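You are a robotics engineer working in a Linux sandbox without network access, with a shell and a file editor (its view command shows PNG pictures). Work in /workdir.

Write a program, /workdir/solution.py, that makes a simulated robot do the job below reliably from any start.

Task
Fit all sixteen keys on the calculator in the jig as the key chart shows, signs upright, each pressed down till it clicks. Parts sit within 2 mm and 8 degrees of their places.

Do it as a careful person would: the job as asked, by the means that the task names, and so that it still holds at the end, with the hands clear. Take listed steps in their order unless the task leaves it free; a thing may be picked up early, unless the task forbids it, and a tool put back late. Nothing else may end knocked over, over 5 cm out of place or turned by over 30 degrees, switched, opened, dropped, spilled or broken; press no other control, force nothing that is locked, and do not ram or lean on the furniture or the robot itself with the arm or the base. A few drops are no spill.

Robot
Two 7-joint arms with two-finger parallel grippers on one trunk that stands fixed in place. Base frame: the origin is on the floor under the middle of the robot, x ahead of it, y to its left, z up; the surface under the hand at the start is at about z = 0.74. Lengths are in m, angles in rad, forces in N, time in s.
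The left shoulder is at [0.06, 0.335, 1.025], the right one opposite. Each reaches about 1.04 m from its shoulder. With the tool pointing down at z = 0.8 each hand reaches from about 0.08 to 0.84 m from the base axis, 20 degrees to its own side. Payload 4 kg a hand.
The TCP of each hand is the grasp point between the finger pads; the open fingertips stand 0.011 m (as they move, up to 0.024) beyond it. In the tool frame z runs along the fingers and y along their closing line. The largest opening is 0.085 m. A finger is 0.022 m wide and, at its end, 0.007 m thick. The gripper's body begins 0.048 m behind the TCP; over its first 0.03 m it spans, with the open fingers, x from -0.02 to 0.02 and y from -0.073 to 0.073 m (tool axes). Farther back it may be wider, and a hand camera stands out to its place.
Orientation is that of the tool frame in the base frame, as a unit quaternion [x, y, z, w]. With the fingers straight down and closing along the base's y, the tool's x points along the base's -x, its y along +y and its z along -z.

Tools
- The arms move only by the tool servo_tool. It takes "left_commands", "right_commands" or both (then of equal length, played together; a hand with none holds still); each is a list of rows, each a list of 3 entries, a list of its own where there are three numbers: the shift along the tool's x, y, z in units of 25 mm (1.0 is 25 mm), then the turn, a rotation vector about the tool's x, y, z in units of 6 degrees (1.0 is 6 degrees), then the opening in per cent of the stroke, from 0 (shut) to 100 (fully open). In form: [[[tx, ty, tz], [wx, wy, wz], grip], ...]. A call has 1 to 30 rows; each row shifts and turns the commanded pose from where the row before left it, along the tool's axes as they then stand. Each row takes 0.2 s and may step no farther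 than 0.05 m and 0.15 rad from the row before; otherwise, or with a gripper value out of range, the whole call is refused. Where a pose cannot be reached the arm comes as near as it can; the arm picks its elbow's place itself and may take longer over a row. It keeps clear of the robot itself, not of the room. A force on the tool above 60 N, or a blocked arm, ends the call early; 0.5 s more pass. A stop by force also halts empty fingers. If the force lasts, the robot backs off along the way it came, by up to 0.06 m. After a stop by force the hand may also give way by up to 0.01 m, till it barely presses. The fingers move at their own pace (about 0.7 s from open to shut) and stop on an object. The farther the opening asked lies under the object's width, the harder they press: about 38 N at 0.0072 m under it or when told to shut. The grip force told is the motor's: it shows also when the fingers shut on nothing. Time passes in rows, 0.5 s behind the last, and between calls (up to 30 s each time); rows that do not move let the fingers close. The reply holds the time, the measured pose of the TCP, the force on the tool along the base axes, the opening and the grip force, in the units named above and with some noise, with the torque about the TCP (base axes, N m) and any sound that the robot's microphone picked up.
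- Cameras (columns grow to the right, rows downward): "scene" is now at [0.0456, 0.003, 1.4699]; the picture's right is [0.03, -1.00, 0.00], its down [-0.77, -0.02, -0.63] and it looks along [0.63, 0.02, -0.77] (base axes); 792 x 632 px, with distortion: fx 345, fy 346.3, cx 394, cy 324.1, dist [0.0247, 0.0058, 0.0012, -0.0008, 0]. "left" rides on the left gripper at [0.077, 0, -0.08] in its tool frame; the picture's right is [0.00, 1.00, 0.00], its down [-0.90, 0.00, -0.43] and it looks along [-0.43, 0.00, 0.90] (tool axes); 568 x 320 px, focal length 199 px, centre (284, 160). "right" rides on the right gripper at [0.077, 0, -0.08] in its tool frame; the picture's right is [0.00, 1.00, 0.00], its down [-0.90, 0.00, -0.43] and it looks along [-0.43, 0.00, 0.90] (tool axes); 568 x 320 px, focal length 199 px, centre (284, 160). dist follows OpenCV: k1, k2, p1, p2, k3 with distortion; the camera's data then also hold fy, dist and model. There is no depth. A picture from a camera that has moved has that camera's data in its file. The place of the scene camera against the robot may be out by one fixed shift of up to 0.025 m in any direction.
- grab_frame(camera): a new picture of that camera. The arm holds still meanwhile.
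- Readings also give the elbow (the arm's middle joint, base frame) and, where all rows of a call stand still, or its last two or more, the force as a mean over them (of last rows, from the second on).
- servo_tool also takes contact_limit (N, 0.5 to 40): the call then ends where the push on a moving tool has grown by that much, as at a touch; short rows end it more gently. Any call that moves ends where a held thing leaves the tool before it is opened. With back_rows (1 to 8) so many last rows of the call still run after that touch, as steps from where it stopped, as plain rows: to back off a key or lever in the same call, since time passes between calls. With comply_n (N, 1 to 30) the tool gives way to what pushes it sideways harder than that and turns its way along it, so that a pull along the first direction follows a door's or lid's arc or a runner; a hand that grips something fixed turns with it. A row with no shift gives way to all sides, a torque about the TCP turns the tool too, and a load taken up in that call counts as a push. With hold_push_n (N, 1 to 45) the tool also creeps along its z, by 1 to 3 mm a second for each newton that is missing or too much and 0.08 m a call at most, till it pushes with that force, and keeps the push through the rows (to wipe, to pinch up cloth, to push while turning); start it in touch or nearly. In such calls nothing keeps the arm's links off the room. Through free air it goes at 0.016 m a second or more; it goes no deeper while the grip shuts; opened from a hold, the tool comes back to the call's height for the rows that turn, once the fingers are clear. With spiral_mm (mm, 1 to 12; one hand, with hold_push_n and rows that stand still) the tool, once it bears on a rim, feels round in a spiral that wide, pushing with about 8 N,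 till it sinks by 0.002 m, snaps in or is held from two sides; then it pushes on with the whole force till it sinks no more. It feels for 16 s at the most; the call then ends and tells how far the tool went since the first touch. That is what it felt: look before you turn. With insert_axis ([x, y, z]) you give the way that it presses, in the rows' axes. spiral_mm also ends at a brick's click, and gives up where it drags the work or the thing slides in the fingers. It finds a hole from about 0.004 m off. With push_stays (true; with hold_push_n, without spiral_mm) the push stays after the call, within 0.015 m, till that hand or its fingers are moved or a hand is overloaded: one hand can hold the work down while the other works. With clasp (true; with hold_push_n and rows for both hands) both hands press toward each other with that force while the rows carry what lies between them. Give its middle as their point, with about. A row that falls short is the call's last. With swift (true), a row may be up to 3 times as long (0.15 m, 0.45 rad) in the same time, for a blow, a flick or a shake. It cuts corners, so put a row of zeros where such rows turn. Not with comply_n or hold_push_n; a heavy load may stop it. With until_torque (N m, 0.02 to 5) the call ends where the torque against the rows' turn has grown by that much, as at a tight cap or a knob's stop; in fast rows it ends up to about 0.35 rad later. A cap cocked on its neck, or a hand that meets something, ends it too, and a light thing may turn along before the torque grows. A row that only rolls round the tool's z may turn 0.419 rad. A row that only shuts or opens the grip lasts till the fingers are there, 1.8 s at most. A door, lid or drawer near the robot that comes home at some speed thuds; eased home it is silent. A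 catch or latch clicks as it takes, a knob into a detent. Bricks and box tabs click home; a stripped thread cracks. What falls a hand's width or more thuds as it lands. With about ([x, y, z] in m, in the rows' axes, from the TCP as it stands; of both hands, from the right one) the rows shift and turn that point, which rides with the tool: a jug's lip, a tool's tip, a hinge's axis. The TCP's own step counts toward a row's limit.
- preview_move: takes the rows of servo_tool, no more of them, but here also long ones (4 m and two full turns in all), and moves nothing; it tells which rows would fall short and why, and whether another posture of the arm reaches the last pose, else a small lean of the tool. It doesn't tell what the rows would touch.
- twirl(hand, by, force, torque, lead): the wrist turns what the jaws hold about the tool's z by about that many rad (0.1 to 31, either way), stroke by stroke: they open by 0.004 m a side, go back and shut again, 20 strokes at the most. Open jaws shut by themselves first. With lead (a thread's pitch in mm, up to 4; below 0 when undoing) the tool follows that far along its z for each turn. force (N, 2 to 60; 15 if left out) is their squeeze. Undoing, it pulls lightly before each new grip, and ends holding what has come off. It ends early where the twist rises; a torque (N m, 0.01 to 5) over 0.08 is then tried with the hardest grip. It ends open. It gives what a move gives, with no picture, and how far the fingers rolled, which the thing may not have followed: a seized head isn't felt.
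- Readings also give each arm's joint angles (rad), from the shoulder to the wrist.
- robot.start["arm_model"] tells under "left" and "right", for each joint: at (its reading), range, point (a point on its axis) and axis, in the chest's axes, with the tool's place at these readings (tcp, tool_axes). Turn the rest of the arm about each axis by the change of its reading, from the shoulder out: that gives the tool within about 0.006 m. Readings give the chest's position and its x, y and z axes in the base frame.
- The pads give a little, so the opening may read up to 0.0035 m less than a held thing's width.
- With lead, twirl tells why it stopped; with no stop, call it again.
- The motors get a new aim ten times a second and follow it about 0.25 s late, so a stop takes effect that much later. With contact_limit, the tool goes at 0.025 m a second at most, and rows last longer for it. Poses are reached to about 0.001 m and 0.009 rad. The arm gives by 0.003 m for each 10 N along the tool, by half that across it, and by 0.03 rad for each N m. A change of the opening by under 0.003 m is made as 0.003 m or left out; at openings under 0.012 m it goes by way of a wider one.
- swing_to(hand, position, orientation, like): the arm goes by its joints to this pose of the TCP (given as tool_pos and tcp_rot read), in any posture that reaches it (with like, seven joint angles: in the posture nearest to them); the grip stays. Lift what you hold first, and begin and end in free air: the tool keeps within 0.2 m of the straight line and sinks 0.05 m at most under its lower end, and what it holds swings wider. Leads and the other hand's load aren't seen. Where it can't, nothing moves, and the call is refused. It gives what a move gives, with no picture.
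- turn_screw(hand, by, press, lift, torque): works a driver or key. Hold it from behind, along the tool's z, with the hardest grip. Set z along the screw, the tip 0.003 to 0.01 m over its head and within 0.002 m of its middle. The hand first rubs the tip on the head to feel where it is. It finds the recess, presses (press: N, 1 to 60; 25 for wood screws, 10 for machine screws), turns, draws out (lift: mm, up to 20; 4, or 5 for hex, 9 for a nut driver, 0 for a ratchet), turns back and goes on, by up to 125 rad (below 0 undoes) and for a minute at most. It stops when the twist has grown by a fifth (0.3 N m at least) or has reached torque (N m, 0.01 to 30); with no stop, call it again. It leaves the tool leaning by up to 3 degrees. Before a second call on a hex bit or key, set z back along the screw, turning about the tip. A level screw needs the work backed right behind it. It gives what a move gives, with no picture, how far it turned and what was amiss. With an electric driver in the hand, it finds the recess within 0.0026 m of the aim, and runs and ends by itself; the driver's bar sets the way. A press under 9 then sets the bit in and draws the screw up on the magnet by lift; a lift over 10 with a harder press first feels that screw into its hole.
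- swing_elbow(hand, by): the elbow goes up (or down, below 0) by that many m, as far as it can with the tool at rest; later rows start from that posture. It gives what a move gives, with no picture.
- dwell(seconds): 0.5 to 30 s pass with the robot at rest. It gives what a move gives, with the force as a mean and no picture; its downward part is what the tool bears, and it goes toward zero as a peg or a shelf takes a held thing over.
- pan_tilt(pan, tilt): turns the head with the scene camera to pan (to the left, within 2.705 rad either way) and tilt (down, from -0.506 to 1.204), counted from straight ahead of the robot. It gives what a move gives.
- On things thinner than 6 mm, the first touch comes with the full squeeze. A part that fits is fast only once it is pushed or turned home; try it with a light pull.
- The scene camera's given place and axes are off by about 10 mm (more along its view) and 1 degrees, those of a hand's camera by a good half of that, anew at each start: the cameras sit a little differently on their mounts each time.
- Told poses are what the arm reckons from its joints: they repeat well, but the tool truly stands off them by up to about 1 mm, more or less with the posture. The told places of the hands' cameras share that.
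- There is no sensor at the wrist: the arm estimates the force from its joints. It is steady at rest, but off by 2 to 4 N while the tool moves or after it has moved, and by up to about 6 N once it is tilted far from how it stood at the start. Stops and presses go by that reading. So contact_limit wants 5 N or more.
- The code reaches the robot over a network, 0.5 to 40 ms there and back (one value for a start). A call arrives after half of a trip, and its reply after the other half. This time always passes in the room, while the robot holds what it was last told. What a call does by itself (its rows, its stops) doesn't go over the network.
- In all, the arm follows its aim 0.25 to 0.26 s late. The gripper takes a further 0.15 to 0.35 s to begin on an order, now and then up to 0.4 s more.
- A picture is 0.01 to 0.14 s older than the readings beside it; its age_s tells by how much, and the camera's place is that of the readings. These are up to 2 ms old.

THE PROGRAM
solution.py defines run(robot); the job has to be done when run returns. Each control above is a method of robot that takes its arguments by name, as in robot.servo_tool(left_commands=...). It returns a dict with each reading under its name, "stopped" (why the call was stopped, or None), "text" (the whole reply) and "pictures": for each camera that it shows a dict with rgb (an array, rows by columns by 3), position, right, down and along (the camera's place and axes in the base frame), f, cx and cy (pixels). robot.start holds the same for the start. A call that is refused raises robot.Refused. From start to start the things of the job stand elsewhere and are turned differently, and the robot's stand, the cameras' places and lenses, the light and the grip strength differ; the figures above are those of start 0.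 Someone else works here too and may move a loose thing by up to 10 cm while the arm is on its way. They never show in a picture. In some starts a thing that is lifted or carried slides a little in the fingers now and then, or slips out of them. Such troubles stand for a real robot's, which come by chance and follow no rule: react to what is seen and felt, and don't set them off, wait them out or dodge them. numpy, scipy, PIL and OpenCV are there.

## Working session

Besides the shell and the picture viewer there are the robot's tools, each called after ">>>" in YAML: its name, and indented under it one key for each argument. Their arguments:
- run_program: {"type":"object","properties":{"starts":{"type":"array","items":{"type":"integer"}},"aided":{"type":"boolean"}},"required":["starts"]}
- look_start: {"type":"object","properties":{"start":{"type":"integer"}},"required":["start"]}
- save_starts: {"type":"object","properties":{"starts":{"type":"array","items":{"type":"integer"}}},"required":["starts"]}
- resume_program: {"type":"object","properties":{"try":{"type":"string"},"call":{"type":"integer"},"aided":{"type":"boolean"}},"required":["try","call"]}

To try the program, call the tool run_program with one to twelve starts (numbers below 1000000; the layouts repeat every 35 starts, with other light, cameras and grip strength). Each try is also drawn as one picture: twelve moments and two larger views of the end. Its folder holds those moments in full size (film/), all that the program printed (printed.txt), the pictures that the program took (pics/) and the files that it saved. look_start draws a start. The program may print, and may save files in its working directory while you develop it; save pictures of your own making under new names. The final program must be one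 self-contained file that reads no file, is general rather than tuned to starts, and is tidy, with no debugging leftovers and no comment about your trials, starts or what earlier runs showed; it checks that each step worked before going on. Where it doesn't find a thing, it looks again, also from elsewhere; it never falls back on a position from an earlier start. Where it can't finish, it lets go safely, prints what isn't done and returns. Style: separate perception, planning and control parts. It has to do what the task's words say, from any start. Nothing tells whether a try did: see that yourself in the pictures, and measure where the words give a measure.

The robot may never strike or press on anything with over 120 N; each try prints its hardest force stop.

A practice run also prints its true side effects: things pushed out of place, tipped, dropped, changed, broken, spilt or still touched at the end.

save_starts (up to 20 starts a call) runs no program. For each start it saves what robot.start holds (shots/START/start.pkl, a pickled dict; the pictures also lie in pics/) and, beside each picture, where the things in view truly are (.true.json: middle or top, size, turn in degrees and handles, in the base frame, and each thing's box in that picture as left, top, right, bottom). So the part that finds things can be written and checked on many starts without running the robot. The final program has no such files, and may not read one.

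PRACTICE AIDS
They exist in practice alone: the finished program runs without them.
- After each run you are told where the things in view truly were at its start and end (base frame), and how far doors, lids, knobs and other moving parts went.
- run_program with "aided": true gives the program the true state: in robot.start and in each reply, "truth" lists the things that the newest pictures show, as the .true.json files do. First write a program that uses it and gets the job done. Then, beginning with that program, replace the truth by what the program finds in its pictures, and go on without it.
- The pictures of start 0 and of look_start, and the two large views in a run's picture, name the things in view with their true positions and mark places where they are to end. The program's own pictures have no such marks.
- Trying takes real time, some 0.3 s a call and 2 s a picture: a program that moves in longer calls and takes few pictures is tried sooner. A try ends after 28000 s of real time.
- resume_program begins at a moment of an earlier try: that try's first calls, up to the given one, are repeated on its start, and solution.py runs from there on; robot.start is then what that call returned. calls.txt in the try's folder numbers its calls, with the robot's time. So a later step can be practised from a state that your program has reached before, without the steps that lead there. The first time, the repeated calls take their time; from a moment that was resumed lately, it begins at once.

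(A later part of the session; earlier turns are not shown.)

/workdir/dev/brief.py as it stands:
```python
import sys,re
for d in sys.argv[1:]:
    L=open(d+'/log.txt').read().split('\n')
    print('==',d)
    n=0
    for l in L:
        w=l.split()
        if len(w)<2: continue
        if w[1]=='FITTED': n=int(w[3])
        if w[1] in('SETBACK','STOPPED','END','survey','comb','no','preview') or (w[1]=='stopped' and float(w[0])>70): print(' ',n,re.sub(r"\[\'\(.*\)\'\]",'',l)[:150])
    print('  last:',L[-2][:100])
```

>>> run_program:
  starts: [88,90,60,67,51,44,45,46]

```text
start 88: the program ran to its end; ended at 826 s after 650 calls; force stops 0; side effects: none; picture: runs/015_start88/film.png
truly, at the start (base frame, m): seven key middle [0.418, 0.239, 0.75], turned 73.0 degrees; eight key middle [0.474, 0.332, 0.75], turned 89.0 degrees; nine key middle [0.723, 0.352, 0.75], turned -82.0 degrees; divide key middle [0.452, -0.009, 0.75], turned 86.0 degrees; four key middle [0.729, 0.168, 0.75], turned -10.0 degrees; five key middle [0.688, -0.1, 0.755], turned -82.0 degrees; six key middle [0.497, 0.002, 0.75], turned -52.0 degrees; times key middle [0.43, 0.136, 0.75], turned 143.0 degrees; one key middle [0.484, 0.16, 0.75], turned 127.0 degrees; two key middle [0.646, 0.364, 0.75], turned 48.0 degrees; three key middle [0.547, 0.333, 0.748], turned 10.0 degrees; minus key middle [0.768, -0.073, 0.75], turned -67.0 degrees; clear key middle [0.436, -0.115, 0.75], turned 110.0 degrees; zero key middle [0.463, 0.275, 0.75], turned -89.0 degrees; equals key middle [0.43, 0.035, 0.75], turned -107.0 degrees; plus key middle [0.6, -0.174, 0.75], turned 73.0 degrees
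truly, at the end (base frame, m): seven key middle [0.631, 0.14, 0.766], turned -90.0 degrees; eight key middle [0.631, 0.113, 0.766], turned -90.0 degrees; nine key middle [0.631, 0.086, 0.766], turned -90.0 degrees; divide key middle [0.631, 0.059, 0.766], turned -90.0 degrees; four key middle [0.609, 0.14, 0.766], turned -90.0 degrees; five key middle [0.609, 0.114, 0.766], turned -90.0 degrees; six key middle [0.609, 0.086, 0.766], turned -90.0 degrees; times key middle [0.609, 0.059, 0.766], turned -90.0 degrees; one key middle [0.587, 0.14, 0.766], turned -90.0 degrees; two key middle [0.587, 0.113, 0.766], turned -90.0 degrees; three key middle [0.587, 0.086, 0.766], turned -89.0 degrees; minus key middle [0.587, 0.06, 0.766], turned 90.0 degrees; clear key middle [0.565, 0.14, 0.766], turned -90.0 degrees; zero key middle [0.565, 0.113, 0.766], turned 89.0 degrees; equals key middle [0.565, 0.086, 0.766], turned 90.0 degrees; plus key middle [0.565, 0.06, 0.766], turned -89.0 degrees
all sixteen keys are fitted

start 90: the program ran to its end; ended at 1088 s after 877 calls; force stops 0; side effects: none; picture: runs/015_start90/film.png
truly, at the start (base frame, m): seven key middle [0.474, 0.164, 0.75], turned -112.0 degrees; eight key middle [0.511, 0.1, 0.75], turned 102.0 degrees; nine key middle [0.732, 0.237, 0.751], turned 4.0 degrees; divide key middle [0.592, -0.175, 0.75], turned -7.0 degrees; four key middle [0.576, 0.385, 0.75], turned 133.0 degrees; five key middle [0.677, -0.188, 0.75], turned 14.0 degrees; six key middle [0.498, -0.019, 0.75], turned 101.0 degrees; times key middle [0.582, -0.234, 0.75], turned 14.0 degrees; one key middle [0.748, -0.014, 0.75], turned 29.0 degrees; two key middle [0.434, 0.29, 0.75], turned -147.0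 degrees; three key middle [0.736, 0.117, 0.75], turned -99.0 degrees; minus key middle [0.818, -0.175, 0.75], turned 24.0 degrees; clear key middle [0.734, -0.074, 0.75], turned 134.0 degrees; zero key middle [0.665, 0.371, 0.75], turned 40.0 degrees; equals key middle [0.447, 0.218, 0.75], turned 12.0 degrees; plus key middle [0.601, -0.051, 0.755], turned -93.0 degrees
truly, at the end (base frame, m): seven key middle [0.631, 0.14, 0.766], turned -90.0 degrees; eight key middle [0.631, 0.113, 0.766], turned -90.0 degrees; nine key middle [0.631, 0.087, 0.766], turned -90.0 degrees; divide key middle [0.631, 0.06, 0.766], turned -90.0 degrees; four key middle [0.609, 0.14, 0.766], turned -90.0 degrees; five key middle [0.609, 0.113, 0.766], turned -90.0 degrees; six key middle [0.609, 0.086, 0.766], turned -89.0 degrees; times key middle [0.609, 0.06, 0.766], turned -93.0 degrees; one key middle [0.587, 0.141, 0.766], turned -90.0 degrees; two key middle [0.587, 0.113, 0.766], turned -92.0 degrees; three key middle [0.587, 0.086, 0.766], turned -90.0 degrees; minus key middle [0.587, 0.06, 0.766], turned -90.0 degrees; clear key middle [0.565, 0.14, 0.766], turned -89.0 degrees; zero key middle [0.565, 0.113, 0.766], turned -90.0 degrees; equals key middle [0.565, 0.087, 0.766], turned -90.0 degrees; plus key middle [0.565, 0.06, 0.766], turned 94.0 degrees
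setback: a key has slid in the fingers
setback: no readable key at [0.79 0.02 0.76]
all sixteen keys are fitted

start 60: the program ran to its end; ended at 698 s after 634 calls; force stops 0; side effects: none; picture: runs/015_start60/film.png
truly, at the start (base frame, m): seven key middle [0.379, 0.003, 0.75], turned 90.0 degrees; eight key middle [0.713, 0.035, 0.75], turned 12.0 degrees; nine key middle [0.627, 0.036, 0.756], turned 165.0 degrees; divide key middle [0.598, -0.317, 0.75], turned 51.0 degrees; four key middle [0.713, 0.125, 0.75], turned -102.0 degrees; five key middle [0.716, -0.055, 0.75], turned -132.0 degrees; six key middle [0.481, -0.149, 0.75], turned 47.0 degrees; times key middle [0.401, -0.086, 0.75], turned -15.0 degrees; one key middle [0.44, -0.021, 0.75], turned 49.0 degrees; two key middle [0.575, 0.042, 0.75], turned 48.0 degrees; three key middle [0.6, 0.243, 0.75], turned -18.0 degrees; minus key middle [0.703, -0.183, 0.75], turned 33.0 degrees; clear key middle [0.403, -0.161, 0.75], turned -122.0 degrees; zero key middle [0.347, 0.069, 0.75], turned -50.0 degrees; equals key middle [0.601, 0.285, 0.75], turned 164.0 degrees; plus key middle [0.504, -0.316, 0.75], turned -103.0 degrees
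truly, at the end (base frame, m): seven key middle [0.581, -0.009, 0.766], turned -90.0 degrees; eight key middle [0.581, -0.036, 0.766], turned -91.0 degrees; nine key middle [0.581, -0.063, 0.766], turned -90.0 degrees; divide key middle [0.581, -0.09, 0.766], turned -90.0 degrees; four key middle [0.559, -0.009, 0.766], turned -90.0 degrees; five key middle [0.559, -0.036, 0.766], turned -90.0 degrees; six key middle [0.559, -0.063, 0.766], turned -90.0 degrees; times key middle [0.559, -0.09, 0.766], turned 90.0 degrees; one key middle [0.537, -0.009, 0.766], turned -90.0 degrees; two key middle [0.537, -0.036, 0.766], turned -90.0 degrees; three key middle [0.537, -0.063, 0.766], turned -90.0 degrees; minus key middle [0.537, -0.09, 0.766], turned -90.0 degrees; clear key middle [0.515, -0.009, 0.766], turned -90.0 degrees; zero key middle [0.515, -0.036, 0.766], turned 90.0 degrees; equals key middle [0.515, -0.063, 0.766], turned -90.0 degrees; plus key middle [0.515, -0.09, 0.766], turned 90.0 degrees
setback: the left arm was stopped: stopped in row 6 (left hand): the held thing left the tool; the commanded pose is now the measured one
all sixteen keys are fitted

start 67: the program ran to its end; ended at 1113 s after 836 calls; force stops 0; side effects: none; picture: runs/015_start67/film.png
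truly, at the start (base frame, m): seven key middle [0.754, 0.258, 0.75], turned 86.0 degrees; eight key middle [0.639, 0.201, 0.755], turned 89.0 degrees; nine key middle [0.378, -0.014, 0.75], turned 158.0 degrees; divide key middle [0.498, -0.267, 0.75], turned -176.0 degrees; four key middle [0.51, 0.286, 0.75], turned -173.0 degrees; five key middle [0.693, 0.029, 0.75], turned 63.0 degrees; six key middle [0.439, 0.028, 0.75], turned -73.0 degrees; times key middle [0.7, -0.11, 0.75], turned 104.0 degrees; one key middle [0.574, -0.105, 0.75], turned 33.0 degrees; two key middle [0.4, 0.271, 0.75], turned -26.0 degrees; three key middle [0.448, 0.157, 0.75], turned 123.0 degrees; minus key middle [0.428, -0.29, 0.75], turned -143.0 degrees; clear key middle [0.428, -0.123, 0.75], turned -110.0 degrees; zero key middle [0.426, -0.062, 0.75], turned -135.0 degrees; equals key middle [0.703, 0.19, 0.75], turned -75.0 degrees; plus key middle [0.555, -0.303, 0.75], turned 36.0 degrees
truly, at the end (base frame, m): seven key middle [0.581, 0.041, 0.766], turned -90.0 degrees; eight key middle [0.581, 0.014, 0.766], turned -90.0 degrees; nine key middle [0.581, -0.013, 0.766], turned -91.0 degrees; divide key middle [0.581, -0.04, 0.766], turned 90.0 degrees; four key middle [0.559, 0.041, 0.766], turned -90.0 degrees; five key middle [0.559, 0.014, 0.766], turned -90.0 degrees; six key middle [0.559, -0.013, 0.766], turned -90.0 degrees; times key middle [0.559, -0.04, 0.766], turned -90.0 degrees; one key middle [0.537, 0.041, 0.766], turned -90.0 degrees; two key middle [0.537, 0.014, 0.766], turned -89.0 degrees; three key middle [0.537, -0.013, 0.766], turned -91.0 degrees; minus key middle [0.537, -0.04, 0.766], turned 89.0 degrees; clear key middle [0.515,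 0.041, 0.766], turned -90.0 degrees; zero key middle [0.515, 0.015, 0.766], turned 90.0 degrees; equals key middle [0.515, -0.013, 0.766], turned 90.0 degrees; plus key middle [0.515, -0.04, 0.766], turned -91.0 degrees
setback: the left arm was stopped: stopped in row 3 (left hand): the held thing left the tool; the commanded pose is now the measured one
all sixteen keys are fitted

start 51: the program ran to its end; ended at 788 s after 728 calls; force stops 0; side effects: none; picture: runs/015_start51/film.png
truly, at the start (base frame, m): seven key middle [0.54, 0.138, 0.75], turned -130.0 degrees; eight key middle [0.892, 0.138, 0.75], turned -172.0 degrees; nine key middle [0.802, 0.211, 0.75], turned -3.0 degrees; divide key middle [0.516, -0.24, 0.75], turned -133.0 degrees; four key middle [0.813, 0.123, 0.75], turned 146.0 degrees; five key middle [0.763, -0.156, 0.75], turned -104.0 degrees; six key middle [0.52, -0.019, 0.75], turned -9.0 degrees; times key middle [0.646, -0.334, 0.75], turned 24.0 degrees; one key middle [0.596, -0.289, 0.75], turned 119.0 degrees; two key middle [0.736, 0.223, 0.75], turned 138.0 degrees; three key middle [0.749, 0.046, 0.75], turned -8.0 degrees; minus key middle [0.7, -0.338, 0.75], turned 114.0 degrees; clear key middle [0.476, -0.32, 0.75], turned -138.0 degrees; zero key middle [0.521, -0.139, 0.75], turned -23.0 degrees; equals key middle [0.55, 0.052, 0.75], turned -175.0 degrees; plus key middle [0.65, 0.044, 0.75], turned 110.0 degrees
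truly, at the end (base frame, m): seven key middle [0.681, -0.009, 0.766], turned -90.0 degrees; eight key middle [0.682, -0.036, 0.766], turned -90.0 degrees; nine key middle [0.682, -0.063, 0.766], turned -90.0 degrees; divide key middle [0.682, -0.089, 0.766], turned 90.0 degrees; four key middle [0.66, -0.009, 0.766], turned -89.0 degrees; five key middle [0.66, -0.036, 0.766], turned -90.0 degrees; six key middle [0.66, -0.063, 0.766], turned -91.0 degrees; times key middle [0.66, -0.09, 0.766], turned -90.0 degrees; one key middle [0.637, -0.009, 0.766], turned -90.0 degrees; two key middle [0.638, -0.036, 0.766], turned -91.0 degrees; three key middle [0.638, -0.063, 0.766], turned -90.0 degrees; minus key middle [0.638, -0.09, 0.766], turned -90.0 degrees; clear key middle [0.616, -0.009, 0.766], turned -90.0 degrees; zero key middle [0.616, -0.036, 0.766], turned 90.0 degrees; equals key middle [0.616, -0.063, 0.766], turned 91.0 degrees; plus key middle [0.616, -0.09, 0.766], turned -90.0 degrees
setback: the left arm was stopped: stopped in row 15 (left hand): the held thing left the tool; the commanded pose is now the measured one
setback: no readable key at [ 0.84 -0.16  0.76]
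all sixteen keys are fitted

start 44: the program ran to its end; ended at 654 s after 585 calls; force stops 0; side effects: none; picture: runs/015_start44/film.png
truly, at the start (base frame, m): seven key middle [0.739, 0.242, 0.75], turned -83.0 degrees; eight key middle [0.488, 0.136, 0.75], turned -174.0 degrees; nine key middle [0.519, 0.259, 0.75], turned 32.0 degrees; divide key middle [0.431, 0.028, 0.75], turned 37.0 degrees; four key middle [0.635, 0.247, 0.75], turned 151.0 degrees; five key middle [0.478, -0.104, 0.75], turned 56.0 degrees; six key middle [0.492, -0.15, 0.75], turned -155.0 degrees; times key middle [0.36, -0.185, 0.75], turned 113.0 degrees; one key middle [0.519, -0.099, 0.75], turned 61.0 degrees; two key middle [0.465, 0.193, 0.75], turned 172.0 degrees; three key middle [0.465, -0.029, 0.75], turned -125.0 degrees; minus key middle [0.547, -0.306, 0.75], turned -125.0 degrees; clear key middle [0.785, -0.339, 0.75], turned -160.0 degrees; zero key middle [0.723, -0.081, 0.75], turned 73.0 degrees; equals key middle [0.636, 0.057, 0.751], turned 101.0 degrees; plus key middle [0.499, -0.276, 0.75], turned 108.0 degrees
truly, at the end (base frame, m): seven key middle [0.632, -0.01, 0.766], turned -90.0 degrees; eight key middle [0.632, -0.036, 0.766], turned -90.0 degrees; nine key middle [0.632, -0.064, 0.766], turned -90.0 degrees; divide key middle [0.632, -0.09, 0.766], turned -90.0 degrees; four key middle [0.61, -0.01, 0.766], turned -90.0 degrees; five key middle [0.61, -0.036, 0.766], turned -90.0 degrees; six key middle [0.61, -0.063, 0.766], turned -90.0 degrees; times key middle [0.61, -0.09, 0.766], turned -90.0 degrees; one key middle [0.588, -0.009, 0.766], turned -89.0 degrees; two key middle [0.588, -0.036, 0.766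], turned -90.0 degrees; three key middle [0.588, -0.064, 0.766], turned -89.0 degrees; minus key middle [0.588, -0.09, 0.766], turned 90.0 degrees; clear key middle [0.566, -0.009, 0.766], turned -90.0 degrees; zero key middle [0.566, -0.036, 0.766], turned -90.0 degrees; equals key middle [0.566, -0.063, 0.766], turned -90.0 degrees; plus key middle [0.566, -0.09, 0.766], turned -90.0 degrees
all sixteen keys are fitted

start 45: the program ran to its end; ended at 762 s after 650 calls; force stops 0; side effects: none; picture: runs/015_start45/film.png
truly, at the start (base frame, m): seven key middle [0.619, 0.154, 0.75], turned 40.0 degrees; eight key middle [0.697, 0.347, 0.75], turned 101.0 degrees; nine key middle [0.683, 0.399, 0.75], turned 161.0 degrees; divide key middle [0.486, -0.051, 0.75], turned 177.0 degrees; four key middle [0.615, 0.261, 0.748], turned 104.0 degrees; five key middle [0.535, -0.132, 0.75], turned -135.0 degrees; six key middle [0.681, -0.042, 0.75], turned -77.0 degrees; times key middle [0.714, -0.25, 0.75], turned -49.0 degrees; one key middle [0.597, -0.077, 0.75], turned 121.0 degrees; two key middle [0.522, 0.126, 0.75], turned -73.0 degrees; three key middle [0.831, 0.063, 0.75], turned 166.0 degrees; minus key middle [0.606, 0.091, 0.75], turned -178.0 degrees; clear key middle [0.837, 0.155, 0.75], turned 116.0 degrees; zero key middle [0.545, 0.213, 0.75], turned 108.0 degrees; equals key middle [0.576, 0.129, 0.75], turned -92.0 degrees; plus key middle [0.571, 0.033, 0.75], turned 159.0 degrees
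truly, at the end (base frame, m): seven key middle [0.731, 0.09, 0.766], turned -90.0 degrees; eight key middle [0.731, 0.063, 0.766], turned -90.0 degrees; nine key middle [0.731, 0.036, 0.766], turned -90.0 degrees; divide key middle [0.731, 0.009, 0.766], turned -90.0 degrees; four key middle [0.71, 0.09, 0.766], turned -90.0 degrees; five key middle [0.709, 0.063, 0.766], turned -90.0 degrees; six key middle [0.709, 0.036, 0.766], turned -96.0 degrees; times key middle [0.709, 0.009, 0.766], turned 90.0 degrees; one key middle [0.687, 0.09, 0.766], turned -90.0 degrees; two key middle [0.687, 0.063, 0.766], turned -90.0 degrees; three key middle [0.687, 0.036, 0.766], turned -89.0 degrees; minus key middle [0.687, 0.009, 0.766], turned 90.0 degrees; clear key middle [0.665, 0.09, 0.766], turned -90.0 degrees; zero key middle [0.665, 0.063, 0.766], turned -90.0 degrees; equals key middle [0.665, 0.036, 0.766], turned 90.0 degrees; plus key middle [0.665, 0.009, 0.766], turned -90.0 degrees
all sixteen keys are fitted

start 46: the program ran to its end; ended at 764 s after 648 calls; force stops 0; side effects: none; picture: runs/015_start46/film.png
truly, at the start (base frame, m): seven key middle [0.78, 0.266, 0.75], turned -176.0 degrees; eight key middle [0.696, 0.208, 0.751], turned 64.0 degrees; nine key middle [0.522, 0.274, 0.75], turned 30.0 degrees; divide key middle [0.552, -0.09, 0.75], turned -105.0 degrees; four key middle [0.504, 0.228, 0.75], turned 130.0 degrees; five key middle [0.565, -0.156, 0.75], turned 53.0 degrees; six key middle [0.567, 0.069, 0.75], turned -54.0 degrees; times key middle [0.78, 0.19, 0.75], turned 3.0 degrees; one key middle [0.719, -0.001, 0.75], turned 137.0 degrees; two key middle [0.469, 0.135, 0.75], turned -89.0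 degrees; three key middle [0.558, 0.332, 0.75], turned 110.0 degrees; minus key middle [0.656, 0.0, 0.75], turned 80.0 degrees; clear key middle [0.784, 0.031, 0.75], turned 145.0 degrees; zero key middle [0.501, 0.184, 0.75], turned -123.0 degrees; equals key middle [0.514, -0.019, 0.75], turned 67.0 degrees; plus key middle [0.519, 0.031, 0.75], turned 57.0 degrees
truly, at the end (base frame, m): seven key middle [0.681, 0.14, 0.766], turned -90.0 degrees; eight key middle [0.681, 0.113, 0.766], turned -90.0 degrees; nine key middle [0.681, 0.086, 0.766], turned -89.0 degrees; divide key middle [0.681, 0.059, 0.766], turned 90.0 degrees; four key middle [0.66, 0.14, 0.766], turned -86.0 degrees; five key middle [0.66, 0.113, 0.766], turned -90.0 degrees; six key middle [0.659, 0.086, 0.766], turned -90.0 degrees; times key middle [0.659, 0.059, 0.766], turned -90.0 degrees; one key middle [0.637, 0.14, 0.766], turned -90.0 degrees; two key middle [0.637, 0.113, 0.766], turned -89.0 degrees; three key middle [0.637, 0.086, 0.766], turned -90.0 degrees; minus key middle [0.637, 0.059, 0.766], turned 90.0 degrees; clear key middle [0.615, 0.14, 0.766], turned -94.0 degrees; zero key middle [0.615, 0.113, 0.766], turned 90.0 degrees; equals key middle [0.615, 0.086, 0.766], turned -90.0 degrees; plus key middle [0.615, 0.059, 0.766], turned -90.0 degrees
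all sixteen keys are fitted
```

```bash
cd /workdir && wc -l parts/* solution.py && cat dev/build.sh && python3 dev/brief.py runs/015_start* | head -150
```

```text
    18 parts/00_head.py
    25 parts/05_dev.py
   161 parts/10_geometry.py
    47 parts/15_things.py
   242 parts/20_view.py
   128 parts/22_calc.py
   149 parts/24_scene.py
   129 parts/26_chart.py
   249 parts/28_keys.py
    68 parts/40_reach.py
   121 parts/44_room.py
   227 parts/46_grasp.py
   137 parts/60_arm.py
    76 parts/70_robot.py
   186 parts/72_study.py
   201 parts/74_carry.py
   121 parts/90_job.py
  2285 solution.py
  4570 total
#!/bin/bash
# build.sh            -> development build with #DEV lines
# build.sh final      -> clean build
# build.sh file.py    -> parts (without the job) + that file
cd /workdir
if [ "$1" = final ]; then cat parts/*.py | grep -v '#DEV' > solution.py
elif [ -n "$1" ]; then cat $(ls parts/*.py | grep -v '/9') $1 > solution.py
else cat parts/*.py > solution.py; fi
python3 -m py_compile solution.py
== runs/015_start44
  0   99.6 survey 26 views 16 keys  real 166 cpu 16 mem 342
  16  654.5 END [] real 1266 cpu 67 mem 345
  last:  654.5 END [] real 1266 cpu 67 mem 345
== runs/015_start45
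  0  100.5 survey 26 views 16 keys  real 159 cpu 13 mem 340
  16  762.4 END [] real 1398 cpu 68 mem 346
  last:  762.4 END [] real 1398 cpu 68 mem 346
== runs/015_start46
  0  116.1 survey 26 views 16 keys  real 190 cpu 17 mem 340
  16  764.0 END [] real 1379 cpu 77 mem 345
  last:  764.0 END [] real 1379 cpu 77 mem 345
== runs/015_start51
  0  109.3 survey 26 views 16 keys  real 162 cpu 8 mem 247
  8  364.9 stopped left stopped in row 15 (left hand): the held thing left the tool; the commanded pose is now the measured one [0.1, 1.8, -0.5] 0.0
  8  367.2 SETBACK the left arm was stopped: stopped in row 15 (left hand): the held thing left the tool; the commanded pose is now the measured one
  8  397.3 survey 12 views 8 keys  real 681 cpu 42 mem 343
  15  673.0 SETBACK no readable key at [ 0.84 -0.16  0.76]
  15  704.7 survey 12 views 1 keys  real 1260 cpu 73 mem 343
  16  787.9 END [] real 1409 cpu 78 mem 343
  last:  787.9 END [] real 1409 cpu 78 mem 343
== runs/015_start60
  0  104.7 survey 26 views 16 keys  real 157 cpu 10 mem 249
  15  565.6 stopped left stopped in row 6 (left hand): the held thing left the tool; the commanded pose is now the measured one [0.8, 0.0, 1.9] 0.0
  15  567.8 SETBACK the left arm was stopped: stopped in row 6 (left hand): the held thing left the tool; the commanded pose is now the measured one
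  15  595.8 survey 12 views 1 keys  real 1149 cpu 50 mem 341
  16  698.3 END [] real 1322 cpu 62 mem 341
  last:  698.3 END [] real 1322 cpu 62 mem 341
== runs/015_start67
  0  167.5 survey 26 views 15 keys  real 281 cpu 50 mem 361
  0  186.1 comb 5 views 15 keys 1 missing real 369 cpu 90 mem 367
  0  232.9 comb 5 views 16 keys 0 missing real 418 cpu 96 mem 367
  2  307.0 stopped left stopped in row 3 (left hand): the held thing left the tool; the commanded pose is now the measured one [1.0, -0.4, -0.5] 0.0
  2  309.4 SETBACK the left arm was stopped: stopped in row 3 (left hand): the held thing left the tool; the commanded pose is now the measured one
  2  425.5 survey 12 views 13 keys  real 698 cpu 147 mem 369
  2  440.1 comb 5 views 13 keys 1 missing real 762 cpu 189 mem 369
  2  490.0 comb 5 views 13 keys 1 missing real 851 cpu 232 mem 369
  2  536.2 comb 5 views 14 keys 0 missing real 898 cpu 239 mem 369
  16 1112.9 END [] real 2025 cpu 282 mem 369
  last: 1112.9 END [] real 2025 cpu 282 mem 369
== runs/015_start88
  0  116.4 survey 26 views 15 keys  real 223 cpu 44 mem 345
  0  159.9 comb 5 views 15 keys 1 missing real 307 cpu 81 mem 367
  0  209.3 comb 5 views 15 keys 1 missing real 422 cpu 123 mem 367
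  0  264.7 comb 5 views 16 keys 0 missing real 484 cpu 129 mem 367
  16  826.0 END [] real 1560 cpu 176 mem 376
  last:  826.0 END [] real 1560 cpu 176 mem 376
== runs/015_start90
  0  169.2 survey 26 views 15 keys  real 287 cpu 50 mem 360
  0  188.6 comb 5 views 15 keys 1 missing real 377 cpu 90 mem 361
  0  237.6 comb 5 views 15 keys 1 missing real 465 cpu 132 mem 361
  0  292.6 comb 5 views 16 keys 0 missing real 523 cpu 133 mem 361
  12  708.6 SETBACK a key has slid in the fingers
  12  736.4 survey 12 views 4 keys  real 1353 cpu 182 mem 369
  15  905.0 SETBACK no readable key at [0.79 0.02 0.76]
  15  929.6 survey 12 views 1 keys  real 1711 cpu 207 mem 369
  16 1088.0 END [] real 1947 cpu 226 mem 369
  last: 1088.0 END [] real 1947 cpu 226 mem 369
```

```bash
cd /workdir && cat parts/00_head.py parts/05_dev.py parts/10_geometry.py parts/15_things.py parts/20_view.py
```

```text
"""Fit the sixteen keys on the calculator in the jig, as the key chart shows.

The program has four parts: geometry (frames and the sizes of things),
perception (what the hand cameras show), planning (reach, clearance, grasps)
and control (moves of the arms and the steps of the job).
Lengths are in m and angles in rad unless a name says otherwise.
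"""
import copy
import functools
import itertools
from dataclasses import dataclass, field

import cv2
import numpy as np
from numpy.lib.stride_tricks import sliding_window_view
from scipy.optimize import least_squares
from scipy.spatial.transform import Rotation

import pickle, time  #DEV
np.set_printoptions(precision=2, suppress=True, linewidth=200)  #DEV
VIEWS, TAG, NOW, LOG, BEGUN = [], [''], [0.0], [], time.time()  #DEV
class TimeUp(Exception): pass  #DEV
def log(*a):  #DEV
    if not LOG: LOG.append(open('log.txt', 'w'))  #DEV
    print('%6.1f' % NOW[0], *[round(float(x), 2) if isinstance(x, (float, np.floating)) else x for x in a], file=LOG[0], flush=True)  #DEV
def record(view, arm):  #DEV
    view.number = len(VIEWS)  #DEV
    VIEWS.append(dict(tag=TAG[0], hand=arm.hand, rot=view.tool.rot, pos=view.tool.pos, gap=view.gap, f=view.focal, t=arm.reading['t'], mount=(arm.camera.mount.rot, arm.camera.mount.pos), shift=arm.shift.copy()))  #DEV
    pickle.dump(VIEWS, open('views.pkl', 'wb'))  #DEV
try:  #DEV
    import ctypes  #DEV
        for fn in ('scipy_openblas_set_num_threads64_', 'scipy_openblas_set_num_threads'):  #DEV
            if hasattr(ctypes.CDLL(lib), fn): getattr(ctypes.CDLL(lib), fn)(1)  #DEV
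    cv2.setNumThreads(1)  #DEV
except Exception: pass  #DEV
def clock():  #DEV
def keep(name, thing):  #DEV
    with open('kept.pkl', 'ab') as out: pickle.dump((name, NOW[0], len(VIEWS), thing), out)  #DEV
def pp(pose):  #DEV
    return '(%.1f %.1f %.1f y%.0f t%.0f)' % (*(pose.pos * 1000), np.degrees(pose.yaw), np.degrees(pose.tilt))  #DEV
NAMES = 'seven eight nine divide four five six times one two three minus clear zero equals plus'.split()  #DEV

# =============================================================================
# Geometry
# =============================================================================

MM = 0.001
UP = np.array([0.0, 0.0, 1.0])
HANDS = ("left", "right")


def turn(axis, angle):
    """Rotation matrix about a unit axis."""
    return Rotation.from_rotvec(np.asarray(axis, float) * angle).as_matrix()


def unit(vector):
    return vector / max(np.linalg.norm(vector), 1e-12)


def wrap(angle):
    return (angle + np.pi) % (2 * np.pi) - np.pi


class Pose:
    """A rigid frame: axes (columns of rot) and origin (pos)."""

    def __init__(self, rot=None, pos=(0, 0, 0)):
        self.rot = np.eye(3) if rot is None else np.asarray(rot, float)
        self.pos = np.asarray(pos, float)

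    @classmethod
    def flat(cls, x, y, z, yaw):
        return cls(turn(UP, yaw), (x, y, z))

    @classmethod
    def nudge(cls, six):
        """The small motion made of a shift and a rotation vector."""
        return cls(Rotation.from_rotvec(six[3:6]).as_matrix(), six[:3])

    def __matmul__(self, other):
        return Pose(self.rot @ other.rot, self.rot @ other.pos + self.pos)

    def __call__(self, points):
        return np.asarray(points, float) @ self.rot.T + self.pos

    def inverse(self):
        return Pose(self.rot.T, -self.rot.T @ self.pos)

    def shifted(self, shift):
        return Pose(self.rot, self.pos + shift)

    def raised(self, height):
        return self.shifted(UP * height)

    @property
    def yaw(self):
        return np.arctan2(self.rot[1, 0], self.rot[0, 0])

    @property
    def tilt(self):
        return np.arccos(np.clip(self.rot[2, 2], -1, 1))

    def angle_to(self, other):
        return np.arccos(np.clip((np.trace(self.rot.T @ other.rot) - 1) / 2, -1, 1))


def box(x0, x1, y0, y1, z0, z1):
    """An upright box, given in mm, as its low and high corner in m."""
    return np.array([[x0, y0, z0], [x1, y1, z1]], float) * MM


def corners(extent):
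    return np.array(list(itertools.product(*extent.T)))


def surface(extent, spacing):
    """Points on the faces of a box, its edges and corners among them."""
    ticks = [np.linspace(low, high, int(np.ceil((high - low) / spacing)) + 1) for low, high in extent.T]
    points = np.stack(np.meshgrid(*ticks, indexing="ij"), axis=-1).reshape(-1, 3)
    return points[(np.isclose(points, extent[0]) | np.isclose(points, extent[1])).any(axis=1)]


def ray_span(extent, origins, directions):
    """After how many times their directions lines from origins enter a box, and leave it."""
    rates = 1 / np.where(abs(directions) < 1e-12, 1e-12, directions)
    enter, leave = -np.inf, np.inf
    for axis in range(3):
        low, high = ((end - origins[..., axis]) * rates[..., axis] for end in extent[:, axis])
        enter, leave = np.maximum(enter, np.minimum(low, high)), np.minimum(leave, np.maximum(low, high))
    return enter, leave


def ray_hits(extent, origins, directions):
    """Whether the segments from origins along directions pass through a box."""
    enter, leave = ray_span(extent, origins, directions)
    return (enter < leave) & (leave > 0) & (enter < 1)


def grown(extent, margin):
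    return extent + np.array([[-margin], [margin]])


class Solid:
    """A box in a frame of its own."""

    def __init__(self, pose, extent):
        self.pose, self.extent, self.local = pose, extent, pose.inverse()
        self.corners = pose(corners(extent))

    def distance(self, points):
        """From the box's surface, below 0 inside it."""
        local = self.local(points)
        over = np.maximum(self.extent[0] - local, local - self.extent[1])
        return np.linalg.norm(np.maximum(over, 0), axis=-1) + np.minimum(over.max(axis=-1), 0)

    def crosses(self, starts, ends, margin=0.0):
        starts = self.local(starts)
        return ray_hits(grown(self.extent, margin), starts, self.local(ends) - starts)

    def top(self, points):
        """The height at which a plumb line through each point meets the box, else 0."""
        enter, leave = ray_span(self.extent, self.local(points * (1, 1, 0) + 2 * UP), -self.pose.rot[2])
        return np.where(enter < leave, 2 - enter, 0.0)


FINGERS_DOWN = np.diag([-1.0, 1.0, -1.0])


def tool_rot(yaw, lean=(0.0, 0.0, 0.0)):
    """Fingers down, turned by yaw, then leant by a level rotation vector."""
    return Rotation.from_rotvec(lean).as_matrix() @ turn(UP, yaw) @ FINGERS_DOWN


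def yaw_and_lean(rot):
    """The inverse of tool_rot."""
    axis = np.cross(UP, -rot[:, 2])
    lean = unit(axis) * np.arctan2(np.linalg.norm(axis), -rot[2, 2])
    level = Rotation.from_rotvec(-lean).as_matrix() @ rot @ FINGERS_DOWN
    return np.arctan2(level[1, 0], level[0, 0]), lean


# The hand, in the tool frame.
STROKE = 0.085
CAMERA_MOUNT = Pose(turn((0, 1, 0), -np.radians(25.47)) @ turn(UP, np.pi / 2), (0.077, 0, -0.08))


def fingertip(gap):
    """How far the fingertips stand beyond the TCP at this opening."""
    return np.sqrt(0.057 ** 2 - (gap / 2 - 0.006) ** 2) - 0.0327

FINGERTIPS = np.array([(x * MM, y * MM, fingertip(0)) for x in (-11, 11) for y in (-7, 7)])  # of the shut hand


def finger_boxes(gap, side):
    """A finger's pad, its back, its joint and its links at this opening."""
    half, tip = gap / 2 / MM, fingertip(gap) / MM
    parts = [(11, 0, 7.2, -38, 0), (11, 7, 12.5, -45, -11), (19, -2, 16, -50, -36), (19, -2, 34, -75, -43)]
    return [box(-x, x, *sorted((side * (half + y0), side * (half + y1))), tip + z0, tip + z1)
            for x, y0, y1, z0, z1 in parts]



# A key, in its own frame: origin at the middle of the sign's face, x to the
# sign's right, y to the sign's top, z out of the face.
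CAP = box(-11, 11, -8.5, 8.5, -10, 0)
STEM = box(-4, 4, -2.5, 2.5, -20, -10)
CORE = box(-4, 4, -2.5, 2.5, -20, 0)  # from the stem's end through to the face
KEY_MIDDLE = np.array([0, 0, -7 * MM])
KEY_CORNERS = np.vstack([corners(CAP), corners(STEM)])
KEY_HEIGHT, STEM_LENGTH = 20 * MM, 10 * MM
STEM_TIP = -UP * KEY_HEIGHT

# The calculator in its jig: origin on the bench under the middle of the
# sockets, x to the right along the rows, y towards the display.
BENCH_HEIGHT_GUESS = 0.74
DECK_HEIGHT = 26 * MM
DECK_SIZE = np.array([122.6, 98.4]) * MM
SOCKET_RIM = np.array([9.8, 6.4]) * MM
CELLS = list(itertools.product(range(4), range(4)))
JIG_PLATE = box(-87.5, 87.5, -66, 114, 0, 6)
CASE = box(-61.5, 61.5, -50, 98, 0, 26)
DISPLAY_POSE = Pose(turn((1, 0, 0), np.radians(15.8)), (0, 48.5 * MM, DECK_HEIGHT))
DISPLAY = box(-61.5, 61.5, 0, 51, -14, 0)
JIG_BLOCKS = [box(*sorted((side * x0, side * 75)), y0, y1, 0, 18) for side in (1, -1)
              for x0, y0, y1 in ((35, -63.5, -51), (62.5, -63.5, -23), (35, 99, 111.5), (62.5, 71, 111.5))]
TRAY = box(-50, 50, -90, 90, 0, 15)

# The key chart: origin at the middle of its sixteen cells, x to the right, y up the card.
CHART_PITCH = np.array([54.3, 52.5]) * MM
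CHART_CARD = box(-292, 132, -135, 200, -12, 0)
CHART_SLOPE = np.radians(59)
CHART_SCALE = 2.78


def socket(cell):
    """The mouth of the socket in this row (0 at the display) and column (0 at the left)."""
    row, column = cell
    return np.array([(column - 1.5) * 27 * MM, (1.5 - row) * 22 * MM, DECK_HEIGHT])


def seat(cell):
    """The pose of a key that is pressed home there."""
    return Pose(pos=socket(cell) + UP * (KEY_HEIGHT - STEM_LENGTH))


def key_solids(pose):
    return [Solid(pose, CAP), Solid(pose, STEM)]


# =============================================================================
# Perception: pictures
# =============================================================================

EDGE_STEP = 1.6  # the change of tone across a plain edge


def sample(image, pixels):
    """Interpolated values of an image at (..., 2) pixel positions."""
    flat = np.asarray(pixels, np.float32).reshape(-1, 2)
    padded = np.zeros(((len(flat) // 512 + 1) * 512, 2), np.float32)
    padded[:len(flat)] = flat
    values = cv2.remap(image, padded.reshape(-1, 512, 2), None, cv2.INTER_LINEAR, borderMode=cv2.BORDER_REPLICATE)
    channels = image.shape[2:]
    return values.reshape((-1,) + channels)[:len(flat)].reshape(pixels.shape[:-1] + channels).astype(np.float32)


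class Camera:
    """A hand's camera; its mount is corrected once it has seen the calculator."""

    def __init__(self, hand):
        self.hand = hand
        self.mount = CAMERA_MOUNT


class View:
    """One picture, with the pose of the tool that took it."""

    def __init__(self, camera, picture, tool, gap):
        self.camera, self.tool, self.gap = camera, tool, gap
        self.rgb = np.ascontiguousarray(picture["rgb"], np.uint8)
        self.tone = np.sqrt(self.rgb + np.float32(10))
        self.focal = picture["f"]
        self.centre = np.array([picture["cx"], picture["cy"]]) - 0.5
        self.cache = {}

    def shifted(self, shift):
        view = copy.copy(self)
        view.tool, view.cache = self.tool.shifted(shift), {}
        return view

    @property
    def grey(self):
        return self.rgb.mean(axis=2, dtype=np.float32)

    @property
    def eye(self):
        return self.cached("eye", lambda: self.tool @ self.camera.mount)

    def project(self, points, eye=None):
        local = (eye or self.eye).inverse()(points)
        return local[..., :2] / np.maximum(local[..., 2:], 1e-3) * self.focal + self.centre

    def rays(self, pixels):
        flat = (np.asarray(pixels, float) - self.centre) / self.focal
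        return np.concatenate([flat, np.ones_like(flat[..., :1])], axis=-1) @ self.eye.rot.T

    def on_plane(self, pixels, frame):
        """Where the rays through these pixels meet the plane z = 0 of a frame, in that frame."""
        rays, origin = self.rays(pixels) @ frame.rot, frame.inverse()(self.eye.pos)
        return origin - rays * origin[2] / np.minimum(rays[..., 2:], -1e-3)

    def on_level(self, pixels, height):
        return self.on_plane(pixels, Pose(pos=UP * height)) + UP * height

    def pixel_size(self, point):
        return self.eye.inverse()(point)[..., 2] / self.focal

    def outline(self, points, mask, value=1):
        """Draw the convex hull of points in space into a mask."""
        if self.eye.inverse()(points)[:, 2].min() > 0.004:
            hull = cv2.convexHull(np.round(self.project(points) * 8).astype(np.int32))
            cv2.fillConvexPoly(mask, hull, value, shift=3)

    def cached(self, name, make):
        mount, value = self.cache.get(name, (None, None))
        if mount is not self.camera.mount:
            value = make()
            self.cache[name] = (self.camera.mount, value)
        return value

    @property
    def clear(self):
        """1 where the picture shows the room, 0 on the hand's own fingers and at its rim."""
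        def make():
            mask = np.zeros(self.rgb.shape[:2], np.uint8)
            for side in (1, -1):
                parts = [corners(extent) for extent in finger_boxes(self.gap, side)]
                parts[-1] = np.vstack([parts[-1], corners(box(-20, 20, 0, 75 * side, -70, -48))])
                for part in parts:
                    self.outline(self.tool(part), mask)
            mask[[0, -1], :] = mask[:, [0, -1]] = 1
            return 1 - cv2.dilate(mask, np.ones((3, 3), np.uint8))
        return self.cached("clear", make)

    def shows(self, points):
        return (sample(self.clear, self.project(points)) > 0.9) & (self.pixel_size(points) > 0)

    @property
    def bench(self):
        """From 0 to 1: how much each pixel has the colour of the blue-green mat on the bench."""
        def make():
            red, green, blue = np.moveaxis(cv2.GaussianBlur(np.float32(self.rgb), (0, 0), 0.5), 2, 0) + 4
            red, blue = red / green, blue / green
            likely = (red < 0.62) & (blue > 0.5) & (blue < 1.15) & (self.clear > 0)
            if likely.sum() < 500:
                return np.zeros_like(green)
            usual_red, usual_green, usual_blue = (np.median(channel[likely]) for channel in (red, green, blue))
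            return (np.clip((usual_red + 0.36 - red) / 0.18, 0, 1) * np.clip((2.1 - green / usual_green) / 0.4, 0, 1)
                    * np.clip((0.30 - abs(blue - usual_blue)) / 0.15, 0, 1) * self.clear).astype(np.float32)
        return self.cached("bench", make)

    def rectify(self, frame, size, step, image=None):  #DEV
        return sample(self.rgb if image is None else image, self.project(frame(plane_grid(size, step))))  #DEV

def in_sight(view, points, solids):
    """Which points neither the hand nor one of these boxes hides."""
    seen = view.shows(points)
    for solid in solids:
        seen &= ~solid.crosses(points, view.eye.pos, -1.0 * MM)
    return seen


def plane_grid(size, step):
    """Points on the plane z = 0 about its origin, laid out as a picture with y upward."""
    columns, rows = (np.arange(round(length / step)) - (round(length / step) - 1) / 2 for length in size)
    x, y = np.meshgrid(columns * step, -rows * step)
    return np.stack([x, y, np.zeros_like(x)], axis=-1)


@dataclass
class Edges:
    """Points on the edges of a thing, each with the edge's direction and a direction across it."""
    points: np.ndarray
    along: np.ndarray
    outward: np.ndarray

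    @classmethod
    def rectangle(cls, middle, size, spacing, margin=0.6 * MM):
        """The rim of a level rectangle."""
        parts = []
        for axis, sign in itertools.product((0, 1), (1, -1)):
            along, outward = np.eye(3)[1 - axis], np.eye(3)[axis] * sign
            half = size[1 - axis] / 2 - margin
            steps = np.linspace(-half, half, max(2, round(2 * half / spacing) + 1))[:, None]
            parts.append(cls(middle + outward * size[axis] / 2 + steps * along,
                             np.tile(along, (len(steps), 1)), np.tile(outward, (len(steps), 1))))
        return cls.join(parts)

    @classmethod
    def of_box(cls, extent, spacing):
        """The twelve edges of a box."""
        parts = []
        for axis, ends in itertools.product(range(3), itertools.product((0, 1), repeat=2)):
            others = [k for k in range(3) if k != axis]
            count = max(1, round((extent[1, axis] - extent[0, axis]) / spacing))
            points, along, outward = np.zeros((3, count, 3))
            points[:, axis] = np.interp((np.arange(count) + 0.5) / count, (0, 1), extent[:, axis])
            points[:, others], along[:, axis], outward[:, others] = extent[ends, others], 1, 2 * np.array(ends) - 1
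            parts.append(cls(points, along, outward))
        return cls.join(parts)

    @classmethod
    def join(cls, parts):
        return cls(*(np.vstack([getattr(part, name) for part in parts]) for name in ("points", "along", "outward")))

    def __getitem__(self, chosen):
        return Edges(self.points[chosen], self.along[chosen], self.outward[chosen])

    def in_view(self, view, pose):
        """Pixel positions and outward unit normals."""
        pixels = view.project(pose(self.points))
        along = view.project(pose(self.points + self.along * MM)) - pixels
        outward = view.project(pose(self.points + self.outward * MM)) - pixels
        normals = along[:, ::-1] * (1, -1) / (np.linalg.norm(along, axis=1, keepdims=True) + 1e-9)
        return pixels, normals * np.where((normals * outward).sum(axis=1) < 0, -1, 1)[:, None]


def find_edges(image, pixels, normals, reach, polarity=0):
    """Seek the steepest step within reach along each normal: its pixel position and its slope.

    With polarity 1 the image has to get brighter along the normal, with -1 darker.
    """
    offsets = np.arange(-reach - 0.75, reach + 0.76, 0.5)
    across = normals[:, ::-1] * (1, -1)
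    line = pixels[:, None] + offsets[None, :, None] * normals[:, None]
    profile = sum(sample(image, line + side * across[:, None]) for side in (-0.7, 0, 0.7)) / 3
    slope = profile[:, 2:] - profile[:, :-2]
    slope = np.linalg.norm(slope, axis=2) if slope.ndim == 3 else polarity * slope if polarity else abs(slope)
    offsets = offsets[1:-1]
    near = np.exp(-0.5 * (offsets / (1.2 * reach)) ** 2)
    peaks = (slope[:, 1:-1] >= slope[:, :-2]) & (slope[:, 1:-1] >= slope[:, 2:])
    best = np.argmax(slope[:, 1:-1] * near[1:-1] * peaks, axis=1) + 1
    rows = np.arange(len(pixels))
    before, top, after = (slope[rows, best + k] for k in (-1, 0, 1))
    shift = offsets[best] + 0.5 * np.clip(0.5 * (after - before) / np.maximum(2 * top - before - after, 1e-6), -1, 1)
    return pixels + shift[:, None] * normals, np.maximum(top, 0) * peaks[rows, best - 1]



def align(pose, measure, spread, reaches, pivot=None):
    """Move a pose till its edges lie on those measured in pictures.

    measure(pose, reach) lists (view, points on the thing, pixels, normals).
    The motion is sought in the frame pivot, and spread says how far each of
    its three shifts and three turns is likely to go.
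    """
    pivot = pivot or Pose(pos=pose.pos)
    inside, spread, motion = pivot.inverse() @ pose, np.asarray(spread, float), np.zeros(6)

    def moved(motion):
        return pivot @ Pose.nudge(motion) @ inside
    for reach in reaches:
        measured = [entry for entry in measure(moved(motion), reach) if len(entry[1])]
        if not measured:
            break

        def misses(motion):
            place = moved(motion)
            return np.concatenate([((view.project(place(points)) - pixels) * normals).sum(axis=1)
                                   for view, points, pixels, normals in measured])
        errors = misses(motion)
        slopes = np.column_stack([(misses(motion + 1e-6 * axis) - errors) / 1e-6 for axis in np.eye(6)]) * spread
        step = np.zeros(6)
        for _ in range(4):
            weights = 1 / (1 + ((errors + slopes @ step) / (0.3 * reach)) ** 2)
            weighted = slopes.T * weights
            step = -np.linalg.solve(weighted @ slopes + np.eye(6), weighted @ errors + motion / spread)
        motion = motion + step * spread
    return moved(motion)


def colour_edges(view, edges, pose, reach):
    """An entry for align: those of these edges at which the picture shows a step in colour."""
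    if len(edges.points) == 0:
        return view, edges.points, None, None
    pixels, normals = edges.in_view(view, pose)
    found, slope = find_edges(view.tone, pixels, normals, reach)
    sharp = slope > 0.25 * EDGE_STEP
    return view, edges.points[sharp], found[sharp], normals[sharp]
```

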